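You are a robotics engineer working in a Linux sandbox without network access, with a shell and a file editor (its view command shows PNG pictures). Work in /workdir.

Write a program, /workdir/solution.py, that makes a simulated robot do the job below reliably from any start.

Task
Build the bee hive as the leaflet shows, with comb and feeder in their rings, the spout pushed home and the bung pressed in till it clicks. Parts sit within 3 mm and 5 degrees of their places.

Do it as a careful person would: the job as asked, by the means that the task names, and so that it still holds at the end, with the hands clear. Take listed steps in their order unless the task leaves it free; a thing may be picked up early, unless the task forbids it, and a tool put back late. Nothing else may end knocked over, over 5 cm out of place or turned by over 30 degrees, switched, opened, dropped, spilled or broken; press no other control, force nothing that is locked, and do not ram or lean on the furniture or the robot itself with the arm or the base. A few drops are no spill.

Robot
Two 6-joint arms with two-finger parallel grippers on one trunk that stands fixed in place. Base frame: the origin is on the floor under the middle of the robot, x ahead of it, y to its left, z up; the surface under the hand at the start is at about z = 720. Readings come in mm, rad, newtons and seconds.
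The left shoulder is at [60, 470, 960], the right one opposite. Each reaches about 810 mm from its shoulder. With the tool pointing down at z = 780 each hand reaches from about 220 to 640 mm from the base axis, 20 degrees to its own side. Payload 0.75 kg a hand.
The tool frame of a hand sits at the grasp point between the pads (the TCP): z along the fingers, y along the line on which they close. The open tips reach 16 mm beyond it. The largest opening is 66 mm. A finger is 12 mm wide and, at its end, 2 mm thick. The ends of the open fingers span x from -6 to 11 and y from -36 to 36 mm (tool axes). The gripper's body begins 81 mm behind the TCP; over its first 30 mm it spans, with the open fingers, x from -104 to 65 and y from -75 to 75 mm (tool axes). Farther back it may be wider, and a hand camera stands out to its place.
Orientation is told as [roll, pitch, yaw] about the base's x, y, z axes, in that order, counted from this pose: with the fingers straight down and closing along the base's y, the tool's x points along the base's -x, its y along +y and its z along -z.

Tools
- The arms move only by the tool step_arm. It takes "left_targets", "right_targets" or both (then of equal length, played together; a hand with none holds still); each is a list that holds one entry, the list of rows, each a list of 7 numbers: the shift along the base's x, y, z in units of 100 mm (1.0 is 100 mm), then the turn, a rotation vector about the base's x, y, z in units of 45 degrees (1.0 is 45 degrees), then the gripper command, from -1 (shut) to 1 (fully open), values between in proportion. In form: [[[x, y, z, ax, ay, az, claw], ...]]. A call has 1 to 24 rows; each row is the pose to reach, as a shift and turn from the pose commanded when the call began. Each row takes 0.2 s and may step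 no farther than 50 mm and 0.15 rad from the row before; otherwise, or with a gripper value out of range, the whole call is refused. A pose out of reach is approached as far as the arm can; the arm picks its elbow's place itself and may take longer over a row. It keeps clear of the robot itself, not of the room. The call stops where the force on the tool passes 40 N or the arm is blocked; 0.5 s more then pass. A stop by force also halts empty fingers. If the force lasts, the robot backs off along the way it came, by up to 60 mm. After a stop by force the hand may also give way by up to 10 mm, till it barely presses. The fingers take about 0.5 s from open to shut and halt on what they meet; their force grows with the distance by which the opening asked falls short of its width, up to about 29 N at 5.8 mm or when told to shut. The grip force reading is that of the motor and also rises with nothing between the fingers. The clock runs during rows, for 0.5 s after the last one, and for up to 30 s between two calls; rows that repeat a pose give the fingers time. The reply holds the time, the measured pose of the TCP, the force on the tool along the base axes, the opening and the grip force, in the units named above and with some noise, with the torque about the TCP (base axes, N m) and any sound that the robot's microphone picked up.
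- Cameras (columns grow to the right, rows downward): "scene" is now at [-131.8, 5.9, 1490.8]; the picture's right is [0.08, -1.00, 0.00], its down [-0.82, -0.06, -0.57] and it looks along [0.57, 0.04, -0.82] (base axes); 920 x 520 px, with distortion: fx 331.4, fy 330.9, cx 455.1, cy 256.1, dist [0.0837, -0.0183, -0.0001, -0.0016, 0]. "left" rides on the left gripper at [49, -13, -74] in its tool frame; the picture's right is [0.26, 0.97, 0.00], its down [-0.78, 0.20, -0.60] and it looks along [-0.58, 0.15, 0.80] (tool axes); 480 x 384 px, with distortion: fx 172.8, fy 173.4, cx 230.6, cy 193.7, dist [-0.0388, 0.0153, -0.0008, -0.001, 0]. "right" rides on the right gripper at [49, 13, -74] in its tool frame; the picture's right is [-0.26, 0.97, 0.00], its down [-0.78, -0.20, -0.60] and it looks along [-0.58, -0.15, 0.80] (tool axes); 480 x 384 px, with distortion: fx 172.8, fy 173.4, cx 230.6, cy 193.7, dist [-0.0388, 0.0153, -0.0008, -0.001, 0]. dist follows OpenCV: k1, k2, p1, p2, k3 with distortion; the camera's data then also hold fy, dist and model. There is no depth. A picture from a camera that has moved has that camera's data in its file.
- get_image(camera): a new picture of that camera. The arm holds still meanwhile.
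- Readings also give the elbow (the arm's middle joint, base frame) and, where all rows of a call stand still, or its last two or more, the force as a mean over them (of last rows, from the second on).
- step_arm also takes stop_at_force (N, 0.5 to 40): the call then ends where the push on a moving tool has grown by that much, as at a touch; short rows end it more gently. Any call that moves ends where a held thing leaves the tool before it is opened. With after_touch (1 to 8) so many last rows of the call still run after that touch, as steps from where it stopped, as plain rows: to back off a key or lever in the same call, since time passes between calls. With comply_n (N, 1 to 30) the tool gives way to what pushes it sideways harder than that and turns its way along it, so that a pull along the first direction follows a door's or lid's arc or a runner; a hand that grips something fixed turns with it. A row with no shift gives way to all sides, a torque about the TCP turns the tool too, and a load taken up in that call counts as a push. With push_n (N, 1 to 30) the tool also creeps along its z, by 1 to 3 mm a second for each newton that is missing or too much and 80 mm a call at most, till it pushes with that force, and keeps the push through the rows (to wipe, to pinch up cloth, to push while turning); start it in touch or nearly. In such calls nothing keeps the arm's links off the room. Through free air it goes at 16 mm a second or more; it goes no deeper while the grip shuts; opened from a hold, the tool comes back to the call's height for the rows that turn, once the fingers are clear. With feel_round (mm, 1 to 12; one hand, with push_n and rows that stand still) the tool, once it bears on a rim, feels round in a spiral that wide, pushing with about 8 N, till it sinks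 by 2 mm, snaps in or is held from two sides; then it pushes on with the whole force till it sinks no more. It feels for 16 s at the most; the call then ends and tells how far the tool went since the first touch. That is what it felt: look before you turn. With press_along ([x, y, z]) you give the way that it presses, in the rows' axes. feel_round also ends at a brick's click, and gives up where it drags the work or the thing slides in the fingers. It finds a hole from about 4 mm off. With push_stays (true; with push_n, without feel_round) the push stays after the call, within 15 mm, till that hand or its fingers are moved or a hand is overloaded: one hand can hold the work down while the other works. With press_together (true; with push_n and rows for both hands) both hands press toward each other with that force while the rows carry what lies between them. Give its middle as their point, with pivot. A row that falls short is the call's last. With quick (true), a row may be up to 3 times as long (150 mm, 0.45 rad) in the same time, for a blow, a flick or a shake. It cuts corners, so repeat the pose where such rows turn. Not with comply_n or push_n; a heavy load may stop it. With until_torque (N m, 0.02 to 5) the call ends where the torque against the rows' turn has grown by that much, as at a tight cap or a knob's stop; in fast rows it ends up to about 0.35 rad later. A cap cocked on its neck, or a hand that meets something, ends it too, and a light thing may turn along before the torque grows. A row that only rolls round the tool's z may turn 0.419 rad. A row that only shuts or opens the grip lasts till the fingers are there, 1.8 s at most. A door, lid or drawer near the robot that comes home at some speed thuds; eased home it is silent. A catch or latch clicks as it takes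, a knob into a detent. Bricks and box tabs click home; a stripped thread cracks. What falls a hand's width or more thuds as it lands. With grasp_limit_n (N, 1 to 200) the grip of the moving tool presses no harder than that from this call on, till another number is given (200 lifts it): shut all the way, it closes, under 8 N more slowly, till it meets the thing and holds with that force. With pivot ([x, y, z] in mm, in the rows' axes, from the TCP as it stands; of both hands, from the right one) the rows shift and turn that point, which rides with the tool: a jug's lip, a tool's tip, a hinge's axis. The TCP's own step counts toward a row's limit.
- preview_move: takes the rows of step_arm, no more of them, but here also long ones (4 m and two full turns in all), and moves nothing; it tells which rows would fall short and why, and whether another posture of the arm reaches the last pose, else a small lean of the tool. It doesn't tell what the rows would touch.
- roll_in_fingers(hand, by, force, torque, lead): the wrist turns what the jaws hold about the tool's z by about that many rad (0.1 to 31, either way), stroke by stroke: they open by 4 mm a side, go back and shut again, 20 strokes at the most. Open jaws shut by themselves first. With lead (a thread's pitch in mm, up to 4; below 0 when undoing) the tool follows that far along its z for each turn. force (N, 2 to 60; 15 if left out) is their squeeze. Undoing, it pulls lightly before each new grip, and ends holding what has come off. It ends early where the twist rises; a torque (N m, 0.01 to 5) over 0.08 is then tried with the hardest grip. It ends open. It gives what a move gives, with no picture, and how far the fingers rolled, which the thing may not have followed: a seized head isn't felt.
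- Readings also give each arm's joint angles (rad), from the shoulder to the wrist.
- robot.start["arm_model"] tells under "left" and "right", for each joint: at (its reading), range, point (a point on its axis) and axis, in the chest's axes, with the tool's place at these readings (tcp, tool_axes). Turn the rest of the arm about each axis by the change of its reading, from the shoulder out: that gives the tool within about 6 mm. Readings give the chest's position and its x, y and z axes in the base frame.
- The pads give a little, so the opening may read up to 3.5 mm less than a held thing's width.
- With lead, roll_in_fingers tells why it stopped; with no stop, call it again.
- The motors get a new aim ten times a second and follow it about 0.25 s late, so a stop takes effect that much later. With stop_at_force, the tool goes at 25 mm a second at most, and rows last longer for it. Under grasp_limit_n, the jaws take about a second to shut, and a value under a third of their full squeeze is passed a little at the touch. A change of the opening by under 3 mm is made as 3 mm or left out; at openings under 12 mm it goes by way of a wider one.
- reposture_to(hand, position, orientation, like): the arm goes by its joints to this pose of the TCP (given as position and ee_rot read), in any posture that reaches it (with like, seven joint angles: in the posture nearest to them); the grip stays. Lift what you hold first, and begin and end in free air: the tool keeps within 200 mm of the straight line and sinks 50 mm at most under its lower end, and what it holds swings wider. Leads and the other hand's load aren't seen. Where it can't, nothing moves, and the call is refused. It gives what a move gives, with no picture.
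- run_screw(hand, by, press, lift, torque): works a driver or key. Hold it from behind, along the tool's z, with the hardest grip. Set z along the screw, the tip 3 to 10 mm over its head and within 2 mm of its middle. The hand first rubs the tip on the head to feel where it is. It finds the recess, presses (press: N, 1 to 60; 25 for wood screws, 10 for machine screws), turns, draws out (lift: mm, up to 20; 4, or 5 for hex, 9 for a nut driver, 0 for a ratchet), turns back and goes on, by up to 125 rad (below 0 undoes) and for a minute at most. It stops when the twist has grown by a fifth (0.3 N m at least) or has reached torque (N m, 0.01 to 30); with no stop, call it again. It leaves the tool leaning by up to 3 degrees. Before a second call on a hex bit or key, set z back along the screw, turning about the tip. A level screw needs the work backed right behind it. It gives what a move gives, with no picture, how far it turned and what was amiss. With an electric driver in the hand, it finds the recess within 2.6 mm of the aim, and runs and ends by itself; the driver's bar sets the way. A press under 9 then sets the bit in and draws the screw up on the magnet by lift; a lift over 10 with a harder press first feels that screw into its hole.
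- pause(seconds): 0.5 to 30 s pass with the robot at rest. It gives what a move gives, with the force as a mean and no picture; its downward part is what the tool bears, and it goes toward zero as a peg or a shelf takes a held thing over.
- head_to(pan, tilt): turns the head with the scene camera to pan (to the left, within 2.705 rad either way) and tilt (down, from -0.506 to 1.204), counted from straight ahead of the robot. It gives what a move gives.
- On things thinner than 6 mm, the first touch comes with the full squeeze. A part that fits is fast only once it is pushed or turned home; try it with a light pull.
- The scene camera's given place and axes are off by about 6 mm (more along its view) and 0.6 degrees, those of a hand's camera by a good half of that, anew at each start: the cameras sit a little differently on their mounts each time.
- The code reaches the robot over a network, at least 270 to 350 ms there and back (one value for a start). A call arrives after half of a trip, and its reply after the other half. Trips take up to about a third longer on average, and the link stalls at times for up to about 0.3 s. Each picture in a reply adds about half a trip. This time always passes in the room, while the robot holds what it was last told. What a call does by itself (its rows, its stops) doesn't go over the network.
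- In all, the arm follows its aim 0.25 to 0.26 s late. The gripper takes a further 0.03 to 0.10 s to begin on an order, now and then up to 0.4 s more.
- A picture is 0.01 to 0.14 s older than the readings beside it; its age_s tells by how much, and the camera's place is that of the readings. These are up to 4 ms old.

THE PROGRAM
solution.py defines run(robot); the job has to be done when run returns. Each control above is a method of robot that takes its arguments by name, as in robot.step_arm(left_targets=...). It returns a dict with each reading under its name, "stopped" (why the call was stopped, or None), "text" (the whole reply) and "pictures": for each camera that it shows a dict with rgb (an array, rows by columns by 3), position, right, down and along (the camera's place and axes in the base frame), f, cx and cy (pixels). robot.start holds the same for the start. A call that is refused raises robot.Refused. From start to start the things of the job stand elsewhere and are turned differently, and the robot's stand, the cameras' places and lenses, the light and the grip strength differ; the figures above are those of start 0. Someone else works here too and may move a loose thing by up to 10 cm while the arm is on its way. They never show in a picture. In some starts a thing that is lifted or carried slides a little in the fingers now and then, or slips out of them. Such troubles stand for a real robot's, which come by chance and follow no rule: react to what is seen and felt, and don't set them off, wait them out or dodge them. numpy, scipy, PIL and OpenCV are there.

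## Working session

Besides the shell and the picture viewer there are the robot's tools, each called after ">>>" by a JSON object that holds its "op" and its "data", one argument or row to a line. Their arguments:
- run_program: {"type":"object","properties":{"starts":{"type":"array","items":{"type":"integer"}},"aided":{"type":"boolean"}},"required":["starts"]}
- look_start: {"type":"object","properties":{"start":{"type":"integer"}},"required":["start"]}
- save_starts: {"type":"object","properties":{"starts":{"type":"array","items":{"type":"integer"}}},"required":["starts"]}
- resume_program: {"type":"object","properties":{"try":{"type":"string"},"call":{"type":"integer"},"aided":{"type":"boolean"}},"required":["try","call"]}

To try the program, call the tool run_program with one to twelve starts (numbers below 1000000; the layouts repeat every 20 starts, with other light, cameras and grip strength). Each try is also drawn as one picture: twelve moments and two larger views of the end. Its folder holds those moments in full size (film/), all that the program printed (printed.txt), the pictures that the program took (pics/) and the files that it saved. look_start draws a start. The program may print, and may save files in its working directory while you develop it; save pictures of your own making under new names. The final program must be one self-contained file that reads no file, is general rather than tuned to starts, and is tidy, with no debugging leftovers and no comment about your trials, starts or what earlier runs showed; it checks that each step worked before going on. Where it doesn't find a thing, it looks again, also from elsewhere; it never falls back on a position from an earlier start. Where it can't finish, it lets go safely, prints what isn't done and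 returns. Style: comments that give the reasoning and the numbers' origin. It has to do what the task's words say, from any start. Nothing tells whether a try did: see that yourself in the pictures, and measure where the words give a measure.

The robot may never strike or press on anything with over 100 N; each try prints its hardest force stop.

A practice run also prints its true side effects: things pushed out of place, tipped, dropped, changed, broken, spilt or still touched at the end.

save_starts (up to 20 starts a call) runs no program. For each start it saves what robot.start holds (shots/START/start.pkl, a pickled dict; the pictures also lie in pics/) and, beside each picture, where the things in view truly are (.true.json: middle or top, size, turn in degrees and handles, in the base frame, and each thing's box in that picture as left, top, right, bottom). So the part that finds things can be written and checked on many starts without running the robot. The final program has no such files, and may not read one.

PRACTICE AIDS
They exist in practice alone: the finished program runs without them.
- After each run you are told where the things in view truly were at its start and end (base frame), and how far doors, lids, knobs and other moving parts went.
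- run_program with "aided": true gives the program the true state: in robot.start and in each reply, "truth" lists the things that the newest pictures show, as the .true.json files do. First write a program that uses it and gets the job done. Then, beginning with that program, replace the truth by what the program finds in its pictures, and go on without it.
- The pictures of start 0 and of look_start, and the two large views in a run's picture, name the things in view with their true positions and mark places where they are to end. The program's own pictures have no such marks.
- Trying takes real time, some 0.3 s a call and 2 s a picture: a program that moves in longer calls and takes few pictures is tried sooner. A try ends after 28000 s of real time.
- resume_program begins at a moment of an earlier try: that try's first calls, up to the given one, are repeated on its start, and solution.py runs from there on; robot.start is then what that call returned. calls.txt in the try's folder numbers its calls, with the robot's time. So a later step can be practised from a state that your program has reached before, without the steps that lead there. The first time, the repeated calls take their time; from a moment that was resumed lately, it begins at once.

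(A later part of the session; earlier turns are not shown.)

View /workdir/dev/v.png

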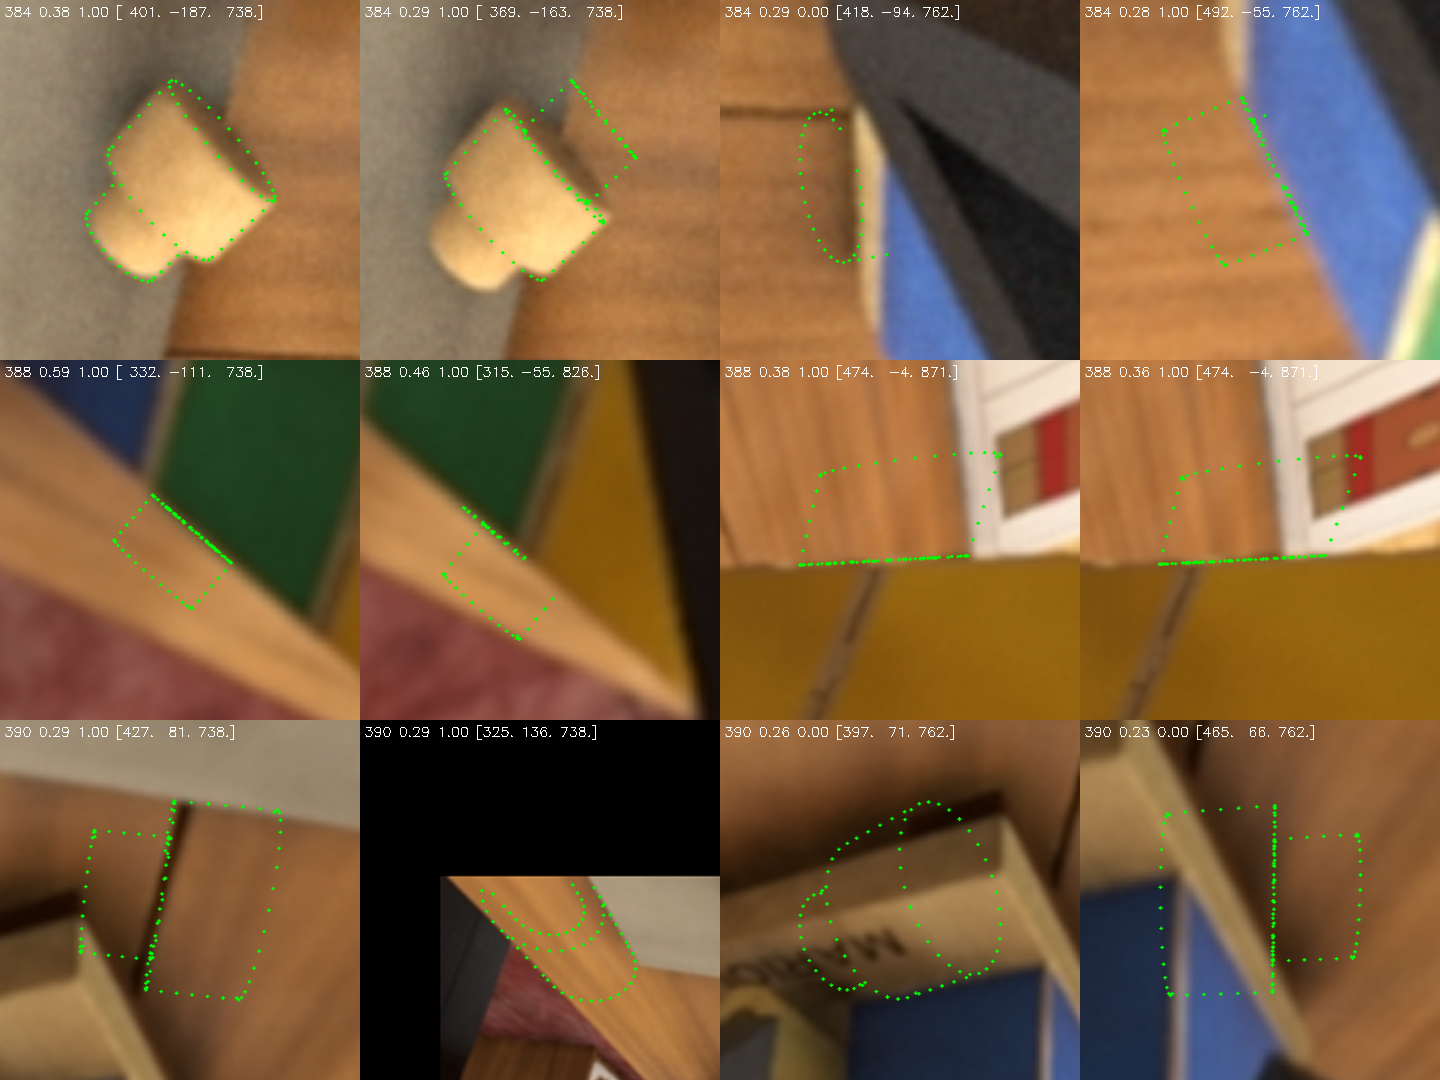

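```bash
cd /workdir/dev; cat > t.py <<'EOF'
from ed import *
span('c_vision.py',"        # A few edges would match anything","        eye, points = inv(T)",'''        direction = direction.astype(int) % DIRECTIONS
        # A round part's few edges have to be there in all directions, or a straight line would pass for it.
        sectors = [direction // 4 == k for k in range(3)] if shape.round else [direction >= 0]
        edge = geometric_mean([total(direction[these], uv[these], np.ones(these.sum()))
                               for these in sectors if these.sum() > len(uv) / 10], reach)
        # A few edges would match anything, so over half hidden counts against a pose.
        edge *= min(1, 2 * share)
''')
sub('c_vision.py',"np.tensordot(np.float32(weight), windows[channel, v, u], 1)","np.tensordot(np.float32(weight / weight.sum()), windows[channel, v, u], 1)")
sub('c_vision.py',"def total(channel, uv, weight)","def mean(channel, uv, weight)")
sub('c_vision.py',"total(direction[these]","mean(direction[these]")
span('c_vision.py',"        # Each colour that should show","    def match(",'''        # Likewise each colour that should show has to be there.
        groups = [(index, shown & (shape.spot_colours == index)) for index in np.unique(shape.spot_colours)]
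        return edge, geometric_mean([mean(DIRECTIONS + index, picture.pixels(apply(T, points[these])), facing[these])
                                     for index, these in groups if facing[these].sum() > 1], reach)

''')
sub('c_vision.py','''class Picture:''','''def geometric_mean(maps, reach):
    return np.prod(maps, 0) ** (1 / len(maps)) if maps else np.zeros((2 * reach + 1,) * 2)


class Picture:''')
sub('e_world.py','''            free = min(gaps, default=np.inf) > 0.5 * shape.radius
            return score * (free and (low < spot[:2]).all() and (spot[:2] < high).all()), spot, yaw
''','''            free = min(gaps, default=np.inf) > 0.5 * shape.radius
            return score * (free and within(spot) and (low < spot[:2]).all() and (spot[:2] < high).all()), spot, yaw
''')
sub('e_world.py','''        def attempt(spot, yaw, reach):''','''        def within(spot, margin=0):
            return all(norm(spot[:2] - point[:2]) < radius + margin for point, radius in circles)

        def attempt(spot, yaw, reach):''')
sub('e_world.py','''            if any(norm(spot[:2] - point[:2]) > radius + tile for point, radius in circles):
                continue
            seen = apply(view, spot)
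            if not picture.within(picture.pixels(seen)) or seen[2] < 0.5 * norm(seen):
''','''            seen = apply(view, spot)
            if not within(spot, tile) or not picture.within(picture.pixels(seen)) or seen[2] < 0.5 * norm(seen):
''')
span('e_world.py',"        tries = itertools.product(rests, places)",None,'''        if not fallen:
            return self.scan(picture, name, rests[0], *places[0])
        others, finds = Solids(self.groups((name, *BOARDS))), []
        for rest, place in itertools.product(rests, places):
            finds += [(score, T) for score, T in self.scan(picture, name, rest, *place)
                      if others.distance(apply(T, SHAPES[name].skin)).min() > -6][:2]
        return sorted(finds, key=first, reverse=True)


''')
EOF
python3 t.py; python3 k14.py 025_start35 bung 384 388 390 404 408; sed -n 95,130p ../src/c_vision.py; head -c 300 ../src/f_rig.py
```

```text
384 [([391.0, -181.0, 742.0], 90, -123.0)]
 cpu 5.360436916351318 34
  sc 0.37 [ 389. -179.  738.] up 0 True met 0.29 edge 0.47 col 0.76 share 1.00 [ 387. -179.  741.] [-0.84  0.54  0.03]
  sc 0.30 [ 380. -172.  738.] up 0 True met 0.26 edge 0.36 col 0.82 share 1.00 [ 381. -172.  737.] [ 0.79 -0.6   0.1 ]
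  sc 0.23 [ 380. -181.  738.] up 1 False met 0.15 edge 0.28 col 0.73 share 1.00 [ 380. -181.  742.] [0. 0. 1.]
  sc 0.23 [ 385. -178.  738.] up 1 False met 0.17 edge 0.26 col 0.81 share 1.00 [ 385. -178.  738.] [0. 0. 1.]
  sc 0.21 [ 384. -178.  738.] up -1 False met 0.14 edge 0.30 col 0.62 share 1.00 [ 384. -178.  738.] [ 0.  0. -1.]
  sc 0.20 [ 379. -183.  738.] up -1 False met 0.15 edge 0.21 col 0.78 share 1.00 [ 379. -183.  742.] [ 0.  0. -1.]
  sc 0.20 [ 445. -102.  762.] up 0 True met 0.27 edge 0.24 col 0.67 share 0.77 [457. -96. 774.] [-0.59  0.81  0.04]
  sc 0.11 [ 430. -112.  762.] up -1 False met 0.13 edge 0.13 col 0.86 share 0.55 [ 430. -112.  762.] [ 0.  0. -1.]
388 [([391.0, -181.0, 742.0], 90, -123.0)]
 cpu 8.053238868713379 45
  sc 0.23 [449.  81. 738.] up 0 True met 0.16 edge 0.25 col 0.83 share 1.00 [450.  82. 738.] [ 0.1   0.99 -0.1 ]
  sc 0.23 [450.  80. 738.] up 0 False met 0.17 edge 0.25 col 0.84 share 1.00 [450.  80. 738.] [0.13 0.99 0.  ]
  sc 0.23 [453.  83. 738.] up 1 False met 0.12 edge 0.24 col 0.88 share 1.00 [453.  83. 738.] [0. 0. 1.]
  sc 0.23 [452.  83. 738.] up 1 False met 0.11 edge 0.24 col 0.88 share 1.00 [452.  83. 738.] [0. 0. 1.]
  sc 0.18 [487.   1. 911.] up -1 False met 0.19 edge 0.32 col 0.68 share 0.36 [487.   1. 911.] [ 0.  0. -1.]
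  sc 0.18 [487.   1. 911.] up -1 False met 0.20 edge 0.31 col 0.69 share 0.36 [487.   1. 911.] [ 0.  0. -1.]
  sc 0.17 [424.  85. 738.] up -1 False met 0.16 edge 0.19 col 0.81 share 0.97 [424.  85. 738.] [ 0.  0. -1.]
  sc 0.16 [458.  80. 738.] up -1 False met 0.06 edge 0.16 col 0.90 share 1.00 [458.  80. 738.] [ 0.  0. -1.]
390 [([391.0, -181.0, 742.0], 90, -123.0)]
 cpu 8.656851291656494 52
  sc 0.25 [454.  75. 738.] up 0 False met 0.09 edge 0.27 col 0.83 share 1.00 [454.  75. 738.] [0.09 1.   0.  ]
  sc 0.25 [441.  83. 738.] up 0 True met 0.23 edge 0.31 col 0.79 share 1.00 [442.  84. 738.] [0.99 0.06 0.08]
  sc 0.20 [453.  81. 738.] up 1 False met 0.06 edge 0.22 col 0.85 share 1.00 [453.  81. 738.] [0. 0. 1.]
  sc 0.19 [454.  81. 738.] up 1 False met 0.09 edge 0.21 col 0.85 share 1.00 [454.  81. 738.] [0. 0. 1.]
  sc 0.15 [455.  76. 738.] up -1 False met 0.07 edge 0.17 col 0.84 share 1.00 [455.  76. 738.] [ 0.  0. -1.]
  sc 0.15 [455.  76. 738.] up -1 False met 0.08 edge 0.17 col 0.83 share 1.00 [455.  76. 738.] [ 0.  0. -1.]
  sc 0.09 [471.   9. 961.] up 0 True met 0.25 edge 0.10 col 0.81 share 0.31 [473.  14. 962.] [ 0.98  0.03 -0.21]
  sc 0.07 [408.  44. 762.] up -1 False met 0.05 edge 0.17 col 0.33 share 0.97 [408.  44. 762.] [ 0.  0. -1.]
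404 [([391.0, -181.0, 742.0], 90, -123.0)]
 cpu 4.84572434425354 7
  sc 0.27 [435.  83. 738.] up 1 True met 0.18 edge 0.28 col 0.94 share 1.00 [431.  84. 739.] [0.05 0.1  0.99]
  sc 0.27 [435.  83. 738.] up 1 True met 0.18 edge 0.28 col 0.94 share 1.00 [431.  84. 739.] [0.05 0.09 0.99]
  sc 0.24 [444.  82. 738.] up 0 True met 0.29 edge 0.27 col 0.80 share 0.98 [443.  82. 738.] [-0.99  0.11  0.02]
  sc 0.23 [442.  81. 738.] up 0 True met 0.28 edge 0.31 col 0.81 share 0.99 [443.  83. 739.] [-1.    0.01  0.06]
  sc 0.20 [362.  21. 762.] up -1 False met 0.12 edge 0.14 col 0.95 share 0.37 [362.  21. 762.] [ 0.  0. -1.]
  sc 0.20 [433.  81. 738.] up -1 False met 0.11 edge 0.19 col 0.94 share 0.98 [433.  81. 738.] [ 0.  0. -1.]
  sc 0.19 [434.  81. 738.] up -1 False met 0.10 edge 0.19 col 0.94 share 0.98 [434.  81. 738.] [ 0.  0. -1.]
408 [([391.0, -181.0, 742.0], 90, -123.0)]
 cpu 5.701982736587524 18
  sc 0.29 [466.  77. 738.] up 1 True met 0.16 edge 0.36 col 0.86 share 0.60 [467.  77. 739.] [-0.04 -0.06  1.  ]
  sc 0.26 [461.  77. 738.] up 0 True met 0.24 edge 0.36 col 0.85 share 0.85 [462.  78. 737.] [0.09 0.99 0.06]
  sc 0.25 [435.  80. 738.] up 1 True met 0.13 edge 0.25 col 0.95 share 1.00 [434.  81. 734.] [-0.05 -0.05  1.  ]
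  sc 0.24 [449.  79. 738.] up 0 False met 0.14 edge 0.24 col 0.91 share 1.00 [449.  79. 738.] [-1.    0.04  0.  ]
  sc 0.20 [443.  81. 738.] up -1 False met 0.08 edge 0.20 col 0.93 share 1.00 [443.  81. 738.] [ 0.  0. -1.]
  sc 0.18 [464.  79. 738.] up -1 False met 0.06 edge 0.20 col 0.83 share 0.81 [464.  79. 738.] [ 0.  0. -1.]
  sc 0.00 [412.  49. 826.] up 1 False met 0.08 edge 0.16 col 0.27 share 1.00 [412.  49. 826.] [0. 0. 1.]
  sc 0.00 [411.  66. 826.] up 1 False met 0.14 edge 0.22 col 0.33 share 0.93 [411.  66. 826.] [0. 0. 1.]
    """One shape in one picture. Poses are the part's, in the camera's frame."""

    def __init__(self, picture, shape, blockers):
        self.picture, self.shape, self.blockers = picture, shape, blockers

    def shows(self, T, points):
        seen = apply(T, points)
        return self.picture.within(self.picture.pixels(seen)) & ~self.blockers.hide(seen, 0 * Z)

    def edges(self, T):
        """The edges in view, and their share of those that the part turns to us."""
        rows = self.shape.outline(inv(T)[:3, 3])
        shown = self.shows(T, rows[:, :3])
        return rows[shown], shown.mean() if len(rows) else 0

    def project(self, T, rows):
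        uv = self.picture.pixels(apply(T, rows[:, :3]))
        along = unit(self.picture.pixels(apply(T, rows[:, :3] + 0.2 * rows[:, 3:])) - uv)
        return uv, along[:, ::-1] * (-1, 1)

    def evidence(self, T, reach):
        """Mean edge and colour evidence for all shifts of up to reach px."""
        shape, picture = self.shape, self.picture
        windows = sliding_window_view(picture.maps, (2 * reach + 1,) * 2, (1, 2))

        def mean(channel, uv, weight):
            u, v = (np.round(uv).astype(int) + BORDER - reach).T
            return np.tensordot(np.float32(weight / weight.sum()), windows[channel, v, u], 1)

        rows, share = self.edges(T)
        uv, normal = self.project(T, rows)
        direction = np.round(np.arctan2(normal[:, 1], normal[:, 0]) / np.pi * DIRECTIONS)
        direction = direction.astype(int) % DIRECTIONS
        # A round part's few edges have to be there in all directions, or a straight line would pass for it.
        sectors = [direction // 4 == k for k in range(3)] if shape.round else [direction >= 0]
        edge = geometric_mean([mean(direction[these], uv[these], np.ones(these.sum()))
# ---------------------------------------------------------------- moving

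STIFFNESS = np.array([120, 190, 190, 90, 90, 60]) * 1e3     # N mm per rad of lag
# N, from the parts' volumes; the small ones are too light to matter.
WEIGHT = {'blue frame': 3.3, 'green frame': 2.8, 'first yellow frame': 2.
```

```bash
cd /workdir/dev; cat > t.py <<'EOF'
from ed import *
span('g_job.py','    def spot(self, picture, name','    def nearer_side(','''    def look_for(self, picture, name, circles=()):
        """Searches a picture for a loose part and keeps the find that fits best; tells whether one did."""
        world, before = self.world, self.world.__dict__
        finds = [(FOUND, before)]
        for score, T in world.search(picture, name, circles, name in self.source)[:4]:
            world.__dict__ = copy.deepcopy(before)
            self.lay_out(name, T)
            world.stand(name)
            if score > FOUND and world.track(picture, name, True):
                T = world.relative(f'{picture.camera} camera', name)[0]
                finds.append((max(score, world.sight(picture, name).match(T, 1)[0]), world.__dict__))
        world.__dict__ = max(finds, key=first)[1]
        return world.__dict__ is not before

    def spot(self, picture, name, untwin=False):
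        """Finds a loose part in a hand's picture, also if it has been moved."""
        world = self.world
        if name != 'floor' and world.aloft(name):
            self.see_hive(picture, (1, 5))
        return ((name not in self.fallen and world.track(picture, name, untwin))
                or self.look_for(picture, name, [(world.pose(name)[:3, 3], 130)]))

    def inspect(self, name, side):
        """Looks at a part from near by; tells whether it is there.

        The blue frame is seen from its front or back. A fallen part may rest in any
        way, which a chance pattern can mimic, so two views have to agree on it.
        """
        world, shape, fallen = self.world, SHAPES[name], name in self.fallen
        for count in range(4):
            T = world.pose(name)
            centre, azimuths, elevations = apply(T, shape.centre), range(0, 360, 30), (60, 75, 45)
            if name == 'blue frame':
                azimuths = [heading(T[:3, 0]) + a + b for a in (-90, 90) for b in (-35, 0, 35)]
                elevations = (50, 40)
            # Rolling the wrist from view to view sets its errors apart from the camera's.
            self.views += 1
            roll, twirl = (0, 1.3, -1.3)[self.views % 3], (0.5, -0.5)[self.views % 2]
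            last = heading(world.pose(f'{side} camera')[:3, 3] - centre)

            def cost(q, azimuth):
                return (0.4 * abs(q[5] - roll) + 0.5 * abs(q[3] - twirl)
                        + 2 * (fallen and abs(wrap(azimuth - last)) < 50))

            q = self.viewpoint(side, centre, np.array([130, 165, 210]) + shape.radius, azimuths, elevations,
                               cost, room=25 + 3 * np.sqrt(world.doubt(None, side)[:3, :3].trace() / 3))
            if q is None:
                return False
            self.travel(side, q, FULL_OPENING)
            if not self.spot(self.picture(side), name, untwin=True):
                return False
            D = inv(T) @ world.pose(name)
            change = norm(apply(D, shape.centre) - shape.centre)
            agreed = count and change < 8 and D[2, 2] > 0.94 if fallen else change < 40
            if agreed and (name != 'blue frame' or abs(D[0, 0]) > 0.8):
                self.inspected.add(name)
                self.fallen.discard(name)
                return True
        return False

''')
span('g_job.py',"        for picture in self.wide_views():","        raise Setback(f'the {name} is nowhere",'''        if name in self.source:
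            self.fallen.add(name)
        for picture in self.wide_views():
            if self.look_for(picture, name) and self.inspect_anyhow(name):
                return
            world.forget(name)
''')
sub('g_job.py',"""            if world.parent.get(name) or (name == 'floor' and self.built):
""","""            if world.parent.get(name) or (name == 'floor' and self.built) or name in self.fallen:
""")
sub('g_job.py',"""        self.source = {}            # where each part was last picked up; only these may have fallen
""","""        self.source = {}            # where each part was last picked up; only these may have toppled
        self.fallen = set()         # parts that were dropped or missed, and not made sure of since
""")
sub('g_job.py',"""            self.world.loosen(name, spread(5, 3))
            raise Setback(f'the fingers missed""","""            self.fallen.add(name)
            raise Setback(f'the fingers missed""")
sub('g_job.py',"""        world.attach(name, None, spread(6, 4))
""","""        world.attach(name, None, spread(6, 4))
        self.fallen.add(name)
""")
EOF
python3 t.py; sed -n '/def drop/,/def steps/p' ../src/g_job.py; sed -n '/def shut/,/def pick/p' ../src/g_job.py
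```

```text
    def drop(self, name):
        """Takes in that a part has left the fingers: it lies on the hive or on the table below."""
        world = self.world
        world.attach(name, None, spread(6, 4))
        self.fallen.add(name)
        if SEATS[name][0] in ('floor', *self.built) and norm(self.to_go(name)[:2]) < 15:
            world.local[name] = self.seat(name) @ shift(0, 0, GUIDE[name] / 2)
        else:
            F = world.footprint(name)
            self.lay_out(name, shift(*F[:2, 3], TABLE_Z + BOARD_H / 2) @ turn(Z, heading(F[:3, 0])) @ world.rest(name))

    def put_back(self, side, name):
        """Sets a held part down where it came from, but rather on the table than on the hive."""
        world, source = self.world, self.source[name]
        if 'frame' in name and 4 < world.opening[side] < 12:       # it hangs by a peg
            pad = apply(inv(world.local[name]), PAD[:3, 3])
            peg = np.sign(pad[0]) * PEG_X, 0, 2 * SHAPES[name].half[2] - PEG_H / 2
            world.put(name, side, world.local[name] @ shift(*pad - peg), spread(3, 8, shift(*peg)))
        self.lift(side, 40)
        with contextlib.suppress(NoWay):
            self.park(other_side(side))
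        goals = [source] if source[2, 3] < TABLE_Z + FLOOR_H else []
        for goal in itertools.chain(goals, *itertools.islice(self.free_places(name), 8), [source]):
            with contextlib.suppress(NoWay):
                return self.set_down(side, name, goal)
        raise Setback(f'no place to set the {name} down')

    def free_hands(self):
        """After a setback: puts back what is still held, opens the fingers and draws off."""
        world = self.world
        for side in SIDES:
            name = self.held(side)
            if self.asked[side] > 0:
                continue
            self.take(self.robot.pause(seconds=0.5))
            if name in SEATS and world.opening[side] < 4:
                self.drop(name)
            elif name in SEATS and not self.sticks(name):
                self.put_back(side, name)
                continue
            elif name:
                world.attach(name, None, spread(4, 4))
            self.grip(side, min(world.opening[side] + 14, FULL_OPENING))
            self.lift(side, 40)
        for name in set(world.parts()) - {*self.built, *BOARDS}:
            if world.parent[name]:
                world.attach(name, None, spread(4, 4))

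    def steps(self):
    def shut(self, side, name, width, force=200):
        self.source[name] = self.world.pose(name)
        self.grip(side, 0, force)
        if not width - 5 < self.world.opening[side] < width + 3:
            self.fallen.add(name)
            raise Setback(f'the fingers missed the {name}')

    def pick(self, side, name, G):
```

```bash
cd /workdir/dev; cat > t.py <<'EOF'
from ed import *
span('g_job.py','    def look_for(self','    def spot(self','''    def look_for(self, picture, name, circles=()):
        """Searches a picture for a loose part and keeps the find that fits best; tells whether one did."""
        world, before, handled = self.world, self.world.__dict__, name in self.source
        poses = [T for score, T in world.search(picture, name, circles, handled)[:4] if score > FOUND]
        if handled and name in ('spout', 'bung') and SEATS[name][0] in self.built:
            poses.append(world.pose(SEATS[name][0]) @ SEATS[name][1] @ shift(0, 0, GUIDE[name] / 2))
        finds = [(FOUND, before)]
        for T in poses:
            world.__dict__ = copy.deepcopy(before)
            self.lay_out(name, T)
            world.stand(name)
            if world.track(picture, name, True):
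                T = world.relative(f'{picture.camera} camera', name)[0]
                finds.append((world.sight(picture, name).match(T, 1)[0], world.__dict__))
        world.__dict__ = max(finds, key=first)[1]
        return world.__dict__ is not before

''')
sub('g_job.py',"""        if name in self.source:
            self.fallen.add(name)
""","""        self.mistrust(name)
""")
sub('g_job.py',"""            self.fallen.add(name)
            raise Setback(f'the fingers missed""","""            self.mistrust(name)
            raise Setback(f'the fingers missed""")
sub('g_job.py',"""        world.attach(name, None, spread(6, 4))
        self.fallen.add(name)
""","""        world.attach(name, None, spread(3, 3))
        self.mistrust(name)
""")
sub('g_job.py',"""    def overview(self):""",'''    def mistrust(self, name):
        """Allows that a part has been knocked about. If it is round, it may have toppled."""
        self.world.loosen(name, spread(5, 3))
        if SHAPES[name].round and name in self.source:
            self.fallen.add(name)

    def overview(self):''')
sub('g_job.py',"# parts that were dropped or missed, and not made sure of since","# those that may have, and were not made sure of since")
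sub('dev/mock.py',"    job.start_spout=lambda side:job.slide(side,job.tool_at('spout',14))\n","""    def ss(side):
        job.slide(side,job.tool_at('spout',14))
        try: job.push_backed(side)
        except NoWay as e: out.append('NOBACK %s'%e)
    job.start_spout=ss
    Rig.press=lambda *a,**k:None
""")
EOF
python3 t.py; time bash mock.sh
```

```text
0 cpu 24 sim 532 calls 192 pics 102 fee:l0 flo:l10 com:l0 blu:l10 spo:l0 spo:l10 NOBACK no hand to back the hive with blu:l10 gre:l0 yel:r30 yel:r30 fee:l10 lid:r30 bun:r30 lid:l20
1 cpu 18 sim 398 calls 145 pics 75 bun:r0 flo:r20 com:l20 blu:l0 spo:l0 spo:l10 blu:r10 gre:l20 yel:r10 yel:r0 FAIL 9 Traceback (most recent call last):
  File "/workdir/dev/mock.py", line 63, in go
    try: job.overview(); step()
                         ~~~~^^
  File "/workdir/dev/built.py", line 2228, in place
    side = self.fetch(name)
  File "/workdir/dev/built.py", line 1970, in fetch
    _, side, G, goal = self.make_handy(name, alike(name, goal), before * goal[:3, 2])
                       ~~~~~~~~~~~~~~~^^^^^^^^^^^^^^^^^^^^^^^^^^^^^^^^^^^^^^^^^^^^^^^
  File "/workdir/dev/built.py", line 1830, in make_handy
    stopovers += [handy(self.free_places(name))] * (world.pose(name)[2, 2] > -0.7)
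                 ~~~~~~~~~~~~~~~~~~~~~~~~~~~~~~~~^~~~~~~~~~~~~~~~~~~~~~~~~~~~~~~~~
TypeError: can't multiply sequence by non-int of type 'numpy.bool'

2 cpu 24 sim 496 calls 181 pics 99 flo:r10 com:l20 blu:l0 spo:l0 spo:l10 blu:r10 gre:l20 yel:r10 yel:r10 fee:r30 lid:r10 bun:r20 lid:r20
3 cpu 27 sim 529 calls 193 pics 102 bun:r0 flo:r20 com:l10 blu:l10 spo:l0 spo:l10 blu:r10 gre:l20 yel:r10 yel:r0 fee:r10 lid:r20 bun:r20 lid:r20
4 cpu 31 sim 534 calls 201 pics 105 fee:r0 bun:r0 flo:r0 com:l20 blu:l0 spo:l0 spo:l10 blu:r0 gre:l20 yel:r0 yel:r10 fee:r0 lid:r0 bun:r0 lid:r10
5 cpu 24 sim 494 calls 177 pics 99 flo:l10 com:l10 blu:l0 spo:l0 spo:l10 NOBACK no hand to back the hive with blu:l10 gre:l0 yel:r20 yel:r20 fee:r30 lid:r30 bun:r30 lid:l20
6 cpu 27 sim 529 calls 194 pics 102 bun:r0 flo:r20 com:l20 blu:l0 spo:l0 spo:l10 blu:r10 gre:l20 yel:r10 yel:r0 fee:r10 lid:r10 bun:r10 lid:r20
7 cpu 27 sim 532 calls 191 pics 101 flo:r20 flo:r10 com:l20 blu:l20 spo:l0 spo:l10 blu:r10 gre:l20 yel:r10 yel:r0 fee:r10 lid:r10 bun:r20 lid:r20
8 cpu 19 sim 404 calls 147 pics 75 bun:r0 flo:r10 com:l30 blu:l30 spo:l0 spo:l10 blu:r0 gre:l30 yel:r0 yel:r0 FAIL 9 Traceback (most recent call last):
  File "/workdir/dev/mock.py", line 63, in go
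    try: job.overview(); step()
                         ~~~~^^
  File "/workdir/dev/built.py", line 2228, in place
    side = self.fetch(name)
  File "/workdir/dev/built.py", line 1970, in fetch
    _, side, G, goal = self.make_handy(name, alike(name, goal), before * goal[:3, 2])
                       ~~~~~~~~~~~~~~~^^^^^^^^^^^^^^^^^^^^^^^^^^^^^^^^^^^^^^^^^^^^^^^
  File "/workdir/dev/built.py", line 1830, in make_handy
    stopovers += [handy(self.free_places(name))] * (world.pose(name)[2, 2] > -0.7)
                 ~~~~~~~~~~~~~~~~~~~~~~~~~~~~~~~~^~~~~~~~~~~~~~~~~~~~~~~~~~~~~~~~~
TypeError: can't multiply sequence by non-int of type 'numpy.bool'

9 cpu 24 sim 563 calls 205 pics 104 fee:r0 flo:l40 flo:r10 com:l20 blu:l0 spo:l0 spo:l10 blu:l10 gre:l20 yel:r0 yel:r0 fee:r20 lid:r20 bun:r20 lid:r20
10 cpu 27 sim 552 calls 203 pics 104 fee:r0 flo:r20 flo:r10 com:l20 blu:l0 spo:l0 spo:l10 blu:r10 gre:l0 yel:r10 yel:r10 fee:r10 lid:r10 bun:r20 lid:r20
11 cpu 23 sim 533 calls 193 pics 102 fee:r0 flo:r30 com:l20 blu:l20 spo:l0 spo:l10 blu:r10 gre:l20 yel:r10 yel:r0 fee:r10 lid:r20 bun:r40 lid:r20
12 cpu 24 sim 530 calls 194 pics 102 fee:r0 flo:r30 com:l40 blu:l30 spo:l0 spo:l10 blu:r0 gre:l30 yel:r0 yel:r0 fee:r0 lid:r0 bun:r10 lid:r10
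13 cpu 27 sim 529 calls 193 pics 102 bun:r0 flo:r0 com:l40 blu:l40 spo:l0 spo:l20 blu:r0 gre:l40 yel:r0 yel:r0 fee:r0 lid:r0 bun:r0 lid:r0
14 cpu 20 sim 462 calls 165 pics 87 fee:l0 bun:r30 flo:l30 com:l10 blu:l0 spo:l0 spo:l10 NOBACK no hand to back the hive with blu:l10 gre:l20 yel:r30 yel:r30 fee:l20 FAIL 10 Traceback (most recent call last):
  File "/workdir/dev/mock.py", line 63, in go
    try: job.overview(); step()
                         ~~~~^^
  File "/workdir/dev/built.py", line 2228, in place
    side = self.fetch(name)
  File "/workdir/dev/built.py", line 1970, in fetch
    _, side, G, goal = self.make_handy(name, alike(name, goal), before * goal[:3, 2])
                       ~~~~~~~~~~~~~~~^^^^^^^^^^^^^^^^^^^^^^^^^^^^^^^^^^^^^^^^^^^^^^^
  File "/workdir/dev/built.py", line 1830, in make_handy
    stopovers += [handy(self.free_places(name))] * (world.pose(name)[2, 2] > -0.7)
                 ~~~~~~~~~~~~~~~~~~~~~~~~~~~~~~~~^~~~~~~~~~~~~~~~~~~~~~~~~~~~~~~~~
TypeError: can't multiply sequence by non-int of type 'numpy.bool'

15 cpu 28 sim 523 calls 190 pics 102 bun:r0 flo:r10 com:l20 blu:l0 spo:l0 spo:l10 blu:r10 gre:l20 yel:r10 yel:r10 fee:r10 lid:r10 bun:r20 lid:r20
16 cpu 25 sim 521 calls 184 pics 100 flo:l20 com:l0 blu:l0 spo:l0 spo:l10 NOBACK no hand to back the hive with blu:l10 gre:l0 yel:r30 yel:r30 fee:r30 lid:r50 bun:l30 lid:l10
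17 cpu 29 sim 523 calls 191 pics 102 bun:r0 flo:r10 com:l30 blu:l30 spo:l0 spo:l10 blu:r0 gre:l30 yel:r0 yel:r10 fee:r30 lid:r0 bun:r0 lid:r10
18 cpu 26 sim 533 calls 191 pics 99 flo:r0 com:l40 blu:l40 spo:l0 spo:l20 blu:r0 gre:r20 yel:r0 yel:r10 fee:r10 lid:r0 bun:r20 lid:r0
19 cpu 28 sim 588 calls 217 pics 107 fee:r0 bun:r30 flo:r30 flo:r10 com:l20 blu:l0 spo:l0 spo:l10 blu:r10 gre:l20 yel:r10 yel:r10 fee:r10 lid:r10 bun:r20 lid:r20
real	4m18.743s
user	8m18.143s
sys	0m0.213s
```

```bash
cd /workdir/dev; cat > t.py <<'EOF'
from ed import *
sub('g_job.py',"""            stopovers += [handy(self.free_places(name))] * (world.pose(name)[2, 2] > -0.7)
""","""            stopovers += [handy(self.free_places(name))] if world.pose(name)[2, 2] > -0.7 else []
""")
sub('g_job.py',"self.obstacles(side, [name, *ignore, *SIDES]) for side in sides","self.obstacles(side, [name, *ignore, *sides]) for side in sides")
span('g_job.py','    def push_backed(self','    def start_spout(','''    def push_backed(self, side):
        """Pushes the held spout on while the other hand backs the rear wall at the same height.

        Its fingers straddle the wall with 6 mm to spare, and only the outer one touches.
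        """
        world, helper = self.world, other_side(side)
        view, inward = world.joints(helper), -self.seat('spout')[:3, 2]
        choices = [grasp((0, PEG_X, HOLE_Z + 3), azimuth, lean) for azimuth in (0, 180) for lean in LEANS]
        plan = self.plan('blue frame', (choices, 10), sides=[helper])
        if not plan:
            raise NoWay('no hand to back the hive with')
        T = world.pose('blue frame') @ plan.grasp
        above = T @ shift(0, 0, -55 / abs(T[2, 2]))
        self.travel(helper, inverse(helper, above), 30)
        self.slide(helper, between(above, T, 0.1))
        self.slide(helper, T, 8, free=False)
        self.slide(helper, shift(*-5 * inward) @ T, 3, free=False)
        poses = {hand: world.pose(hand) for hand in SIDES}
        # By turns, so that the two pushes never differ by more than friction takes up.
        for hand, force in ((side, 5), (helper, 8), (side, 13), (side, 5), (helper, 0), (side, 0)):
            self.press(hand, poses[hand], force, inward if hand == side else -inward)
        T = shift(*6 * inward) @ world.pose(helper)
        self.slide(helper, T, 3, free=False)
        self.slide(helper, T @ shift(0, 0, -55 / abs(T[2, 2])))
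        self.travel(helper, view, FULL_OPENING)

''')
sub('g_job.py',"""            except (Setback, self.robot.Refused) as setback:
                print(f'Setback: {setback}')
                self.inspected.clear()""","""            except Exception as setback:    # whatever it was, the hands have to be freed
                print(f'Setback: {setback}')
                self.inspected.clear()""")
sub('g_job.py',"""            except (Setback, self.robot.Refused) as setback:
                print(f'Setback: {setback}')


def run""","""            except Exception as setback:
                print(f'Setback: {setback}')


def run""")
sub('dev/wrap.py',"_steps = Job.steps\n","""def _guard(f):
    def g(*a, **k):
        try: return f(*a, **k)
        except Setback: raise
        except Exception: note('CRASH', traceback.format_exc()[-1200:]); raise
    return g
for _n in ('free_hands', 'overview', 'survey', 'clear_site', 'lay_floor', 'place'): setattr(Job, _n, functools.wraps(getattr(Job, _n))(_guard(getattr(Job, _n))))
_steps = Job.steps
""")
sub('dev/mock.py',"        try: job.push_backed(side)\n","        try: job.push_backed(side); out.append('back')\n")
EOF
python3 t.py; time bash mock.sh
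```

```text
0 cpu 24 sim 532 calls 192 pics 102 fee:l0 flo:l10 com:l0 blu:l10 spo:l0 spo:l10 NOBACK no hand to back the hive with blu:l10 gre:l0 yel:r30 yel:r30 fee:l10 lid:r30 bun:r30 lid:l20
1 cpu 50 sim 537 calls 199 pics 105 bun:r0 flo:r20 com:l20 blu:l0 spo:l0 spo:l10 NOBACK no hand to back the hive with blu:r10 gre:l20 yel:r10 yel:r0 fee:r40 fee:r10 lid:r10 bun:r10 lid:r20
2 cpu 24 sim 478 calls 175 pics 99 flo:r10 com:l20 blu:l0 spo:l0 spo:l10 NOBACK no hand to back the hive with blu:r10 gre:l20 yel:r10 yel:r10 fee:r30 lid:r10 bun:r20 lid:r20
3 cpu 27 sim 512 calls 187 pics 102 bun:r0 flo:r20 com:l10 blu:l10 spo:l0 spo:l10 NOBACK no hand to back the hive with blu:r10 gre:l20 yel:r10 yel:r0 fee:r10 lid:r20 bun:r20 lid:r20
4 cpu 30 sim 516 calls 195 pics 105 fee:r0 bun:r0 flo:r0 com:l20 blu:l0 spo:l0 spo:l10 NOBACK no hand to back the hive with blu:r0 gre:l20 yel:r0 yel:r10 fee:r0 lid:r0 bun:r0 lid:r10
5 cpu 24 sim 494 calls 177 pics 99 flo:l10 com:l10 blu:l0 spo:l0 spo:l10 NOBACK no hand to back the hive with blu:l10 gre:l0 yel:r20 yel:r20 fee:r30 lid:r30 bun:r30 lid:l20
6 cpu 26 sim 511 calls 188 pics 102 bun:r0 flo:r20 com:l20 blu:l0 spo:l0 spo:l10 NOBACK no hand to back the hive with blu:r10 gre:l20 yel:r10 yel:r0 fee:r10 lid:r10 bun:r10 lid:r20
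7 cpu 26 sim 514 calls 185 pics 101 flo:r20 flo:r10 com:l20 blu:l20 spo:l0 spo:l10 NOBACK no hand to back the hive with blu:r10 gre:l20 yel:r10 yel:r0 fee:r10 lid:r10 bun:r20 lid:r20
8 cpu 53 sim 566 calls 206 pics 105 bun:r0 flo:r10 com:l30 blu:l30 spo:l0 spo:l10 NOBACK no hand to back the hive with blu:r0 gre:l30 yel:r0 yel:r0 fee:r40 fee:r0 lid:r10 bun:r10 lid:r10
9 cpu 22 sim 541 calls 199 pics 104 fee:r0 flo:l40 flo:r10 com:l20 blu:l0 spo:l0 spo:l10 NOBACK no hand to back the hive with blu:l10 gre:l20 yel:r0 yel:r0 fee:r20 lid:r20 bun:r20 lid:r20
10 cpu 26 sim 534 calls 197 pics 104 fee:r0 flo:r20 flo:r10 com:l20 blu:l0 spo:l0 spo:l10 NOBACK no hand to back the hive with blu:r10 gre:l0 yel:r10 yel:r10 fee:r10 lid:r10 bun:r20 lid:r20
11 cpu 22 sim 511 calls 187 pics 102 fee:r0 flo:r30 com:l20 blu:l20 spo:l0 spo:l10 NOBACK no hand to back the hive with blu:r10 gre:l20 yel:r10 yel:r0 fee:r10 lid:r20 bun:r40 lid:r20
12 cpu 23 sim 512 calls 188 pics 102 fee:r0 flo:r30 com:l40 blu:l30 spo:l0 spo:l10 NOBACK no hand to back the hive with blu:r0 gre:l30 yel:r0 yel:r0 fee:r0 lid:r0 bun:r10 lid:r10
13 cpu 27 sim 529 calls 194 pics 102 bun:r0 flo:r0 com:l40 blu:l40 spo:l0 spo:l20 back blu:r0 gre:l40 yel:r0 yel:r0 fee:r0 lid:r0 bun:r0 lid:r0
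14 cpu 25 sim 577 calls 209 pics 108 fee:l0 bun:r30 flo:l30 com:l10 blu:l0 spo:l0 spo:l10 NOBACK no hand to back the hive with blu:l10 gre:l20 yel:r30 yel:r30 fee:l20 lid:r0 lid:r40 bun:r40 lid:l30
15 cpu 27 sim 505 calls 184 pics 102 bun:r0 flo:r10 com:l20 blu:l0 spo:l0 spo:l10 NOBACK no hand to back the hive with blu:r10 gre:l20 yel:r10 yel:r10 fee:r10 lid:r10 bun:r20 lid:r20
16 cpu 24 sim 521 calls 184 pics 100 flo:l20 com:l0 blu:l0 spo:l0 spo:l10 NOBACK no hand to back the hive with blu:l10 gre:l0 yel:r30 yel:r30 fee:r30 lid:r50 bun:l30 lid:l10
17 cpu 28 sim 505 calls 185 pics 102 bun:r0 flo:r10 com:l30 blu:l30 spo:l0 spo:l10 NOBACK no hand to back the hive with blu:r0 gre:l30 yel:r0 yel:r10 fee:r30 lid:r0 bun:r0 lid:r10
18 cpu 25 sim 533 calls 192 pics 99 flo:r0 com:l40 blu:l40 spo:l0 spo:l20 back blu:r0 gre:r20 yel:r0 yel:r10 fee:r10 lid:r0 bun:r20 lid:r0
19 cpu 29 sim 570 calls 211 pics 107 fee:r0 bun:r30 flo:r30 flo:r10 com:l20 blu:l0 spo:l0 spo:l10 NOBACK no hand to back the hive with blu:r10 gre:l20 yel:r10 yel:r10 fee:r10 lid:r10 bun:r20 lid:r20
real	5m6.598s
user	9m19.706s
sys	0m0.219s
```

```bash
cd /workdir/dev; cat > t.py <<'EOF'
from ed import *
span('g_job.py','    def push_backed(self','    def start_spout(','''    def push_backed(self, side):
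        """Pushes the held spout on while the other hand's shut fingertips back the hive from behind."""
        world, helper = self.world, other_side(side)
        view, inward = world.joints(helper), -self.seat('spout')[:3, 2]
        # At the spout's height, or the frame would tip. The fingers taper, so they have to lean well back.
        choices = [grasp((0, HALF + 4, HOLE_Z), azimuth, lean) @ shift(0, 0, -8)
                   for azimuth in range(0, 360, 15) for lean in LEANS if abs(lean) > 25]
        plan = self.plan('blue frame', (choices, 0), sides=[helper])
        if not plan:
            raise NoWay('no hand to back the hive with')
        T = world.pose('blue frame') @ plan.grasp
        self.travel(helper, inverse(helper, shift(*15 * inward) @ T @ shift(0, 0, -15)), 0)
        self.slide(helper, shift(*6 * inward) @ T, 8)
        self.slide(helper, T, 3, free=False)
        poses = {hand: world.pose(hand) for hand in SIDES}
        # By turns, so that the two pushes never differ by more than friction takes up.
        for hand, force in ((side, 5), (helper, 8), (side, 13), (side, 5), (helper, 0), (side, 0)):
            self.press(hand, poses[hand], force, inward if hand == side else -inward)
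        self.slide(helper, shift(*20 * inward) @ world.pose(helper) @ shift(0, 0, -40))
        self.travel(helper, view, FULL_OPENING)

''')
sub('g_job.py',"good, room_here, opening = [], {}, min(width + 20, FULL_OPENING)","good, room_here, opening = [], {}, min(width + 20, FULL_OPENING) if width else 0")
sub('dev/mock.py',"job.push_backed(side); out.append('back')","job.push_backed(side); out.append('back %.2f'%COST[-1])")
sub('dev/mock.py',"def extra(job,bot): pass","""COST=[]
_plan=Job.plan
def plan(*a,**k):
    r=_plan(*a,**k); COST.append(r.cost if r else -1); return r
Job.plan=plan
def extra(job,bot): pass""")
sub('dev/mock.py',"        if i==0: job.world.P*=1e-3\n","        if i==0: job.world.P*=1e-3\n        if i>=int(os.environ.get('LAST',99)): break\n")
EOF
python3 t.py; time LAST=5 bash mock.sh
```

```text
0 cpu 12 sim 287 calls 103 pics 47 fee:l0 flo:l10 com:l0 blu:l10 spo:l0 spo:l10 back 0.92 blu:l10
1 cpu 13 sim 277 calls 102 pics 47 bun:r0 flo:r20 com:l20 blu:l0 spo:l0 spo:l10 back 0.92 blu:r10
2 cpu 10 sim 254 calls 90 pics 45 flo:r10 com:l20 blu:l0 spo:l0 spo:l10 back 0.98 blu:r10
3 cpu 12 sim 283 calls 100 pics 47 bun:r0 flo:r20 com:l10 blu:l10 spo:l0 spo:l10 back 0.98 blu:r10
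4 cpu 15 sim 295 calls 109 pics 49 fee:r0 bun:r0 flo:r0 com:l20 blu:l0 spo:l0 spo:l10 back 0.83 blu:r0
5 cpu 11 sim 259 calls 90 pics 45 flo:l10 com:l10 blu:l0 spo:l0 spo:l10 back 0.93 blu:l10
6 cpu 12 sim 285 calls 102 pics 47 bun:r0 flo:r20 com:l20 blu:l0 spo:l0 spo:l10 back 0.96 blu:r10
7 cpu 12 sim 286 calls 102 pics 47 flo:r20 flo:r10 com:l20 blu:l20 spo:l0 spo:l10 back 0.98 blu:r10
8 cpu 12 sim 280 calls 100 pics 47 bun:r0 flo:r10 com:l30 blu:l30 spo:l0 spo:l10 back 0.88 blu:r0
9 cpu 12 sim 309 calls 113 pics 49 fee:r0 flo:l40 flo:r10 com:l20 blu:l0 spo:l0 spo:l10 back 0.98 blu:l10
10 cpu 13 sim 305 calls 111 pics 49 fee:r0 flo:r20 flo:r10 com:l20 blu:l0 spo:l0 spo:l10 back 0.98 blu:r10
11 cpu 11 sim 284 calls 103 pics 47 fee:r0 flo:r30 com:l20 blu:l20 spo:l0 spo:l10 back 0.98 blu:r10
12 cpu 12 sim 287 calls 104 pics 47 fee:r0 flo:r30 com:l40 blu:l30 spo:l0 spo:l10 back 0.89 blu:r0
13 cpu 14 sim 288 calls 103 pics 47 bun:r0 flo:r0 com:l40 blu:l40 spo:l0 spo:l20 back 0.81 blu:r0
14 cpu 13 sim 306 calls 111 pics 49 fee:l0 bun:r30 flo:l30 com:l10 blu:l0 spo:l0 spo:l10 back 1.12 blu:l10
15 cpu 13 sim 283 calls 101 pics 47 bun:r0 flo:r10 com:l20 blu:l0 spo:l0 spo:l10 back 0.98 blu:r10
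16 cpu 11 sim 259 calls 92 pics 45 flo:l20 com:l0 blu:l0 spo:l0 spo:l10 back 1.12 blu:l10
17 cpu 12 sim 280 calls 101 pics 47 bun:r0 flo:r10 com:l30 blu:l30 spo:l0 spo:l10 back 0.90 blu:r0
18 cpu 12 sim 264 calls 94 pics 45 flo:r0 com:l40 blu:l40 spo:l0 spo:l20 back 0.81 blu:r0
19 cpu 13 sim 334 calls 123 pics 51 fee:r0 bun:r30 flo:r30 flo:r10 com:l20 blu:l0 spo:l0 spo:l10 back 0.98 blu:r10
real	2m6.085s
user	4m3.578s
sys	0m0.193s
```

```bash
cd /workdir; cp -r src src_026; cd dev; python3 mk.py; python3 -c "
import ast;ast.parse(open('/workdir/solution.py').read())"
```

```text
(no output)
```

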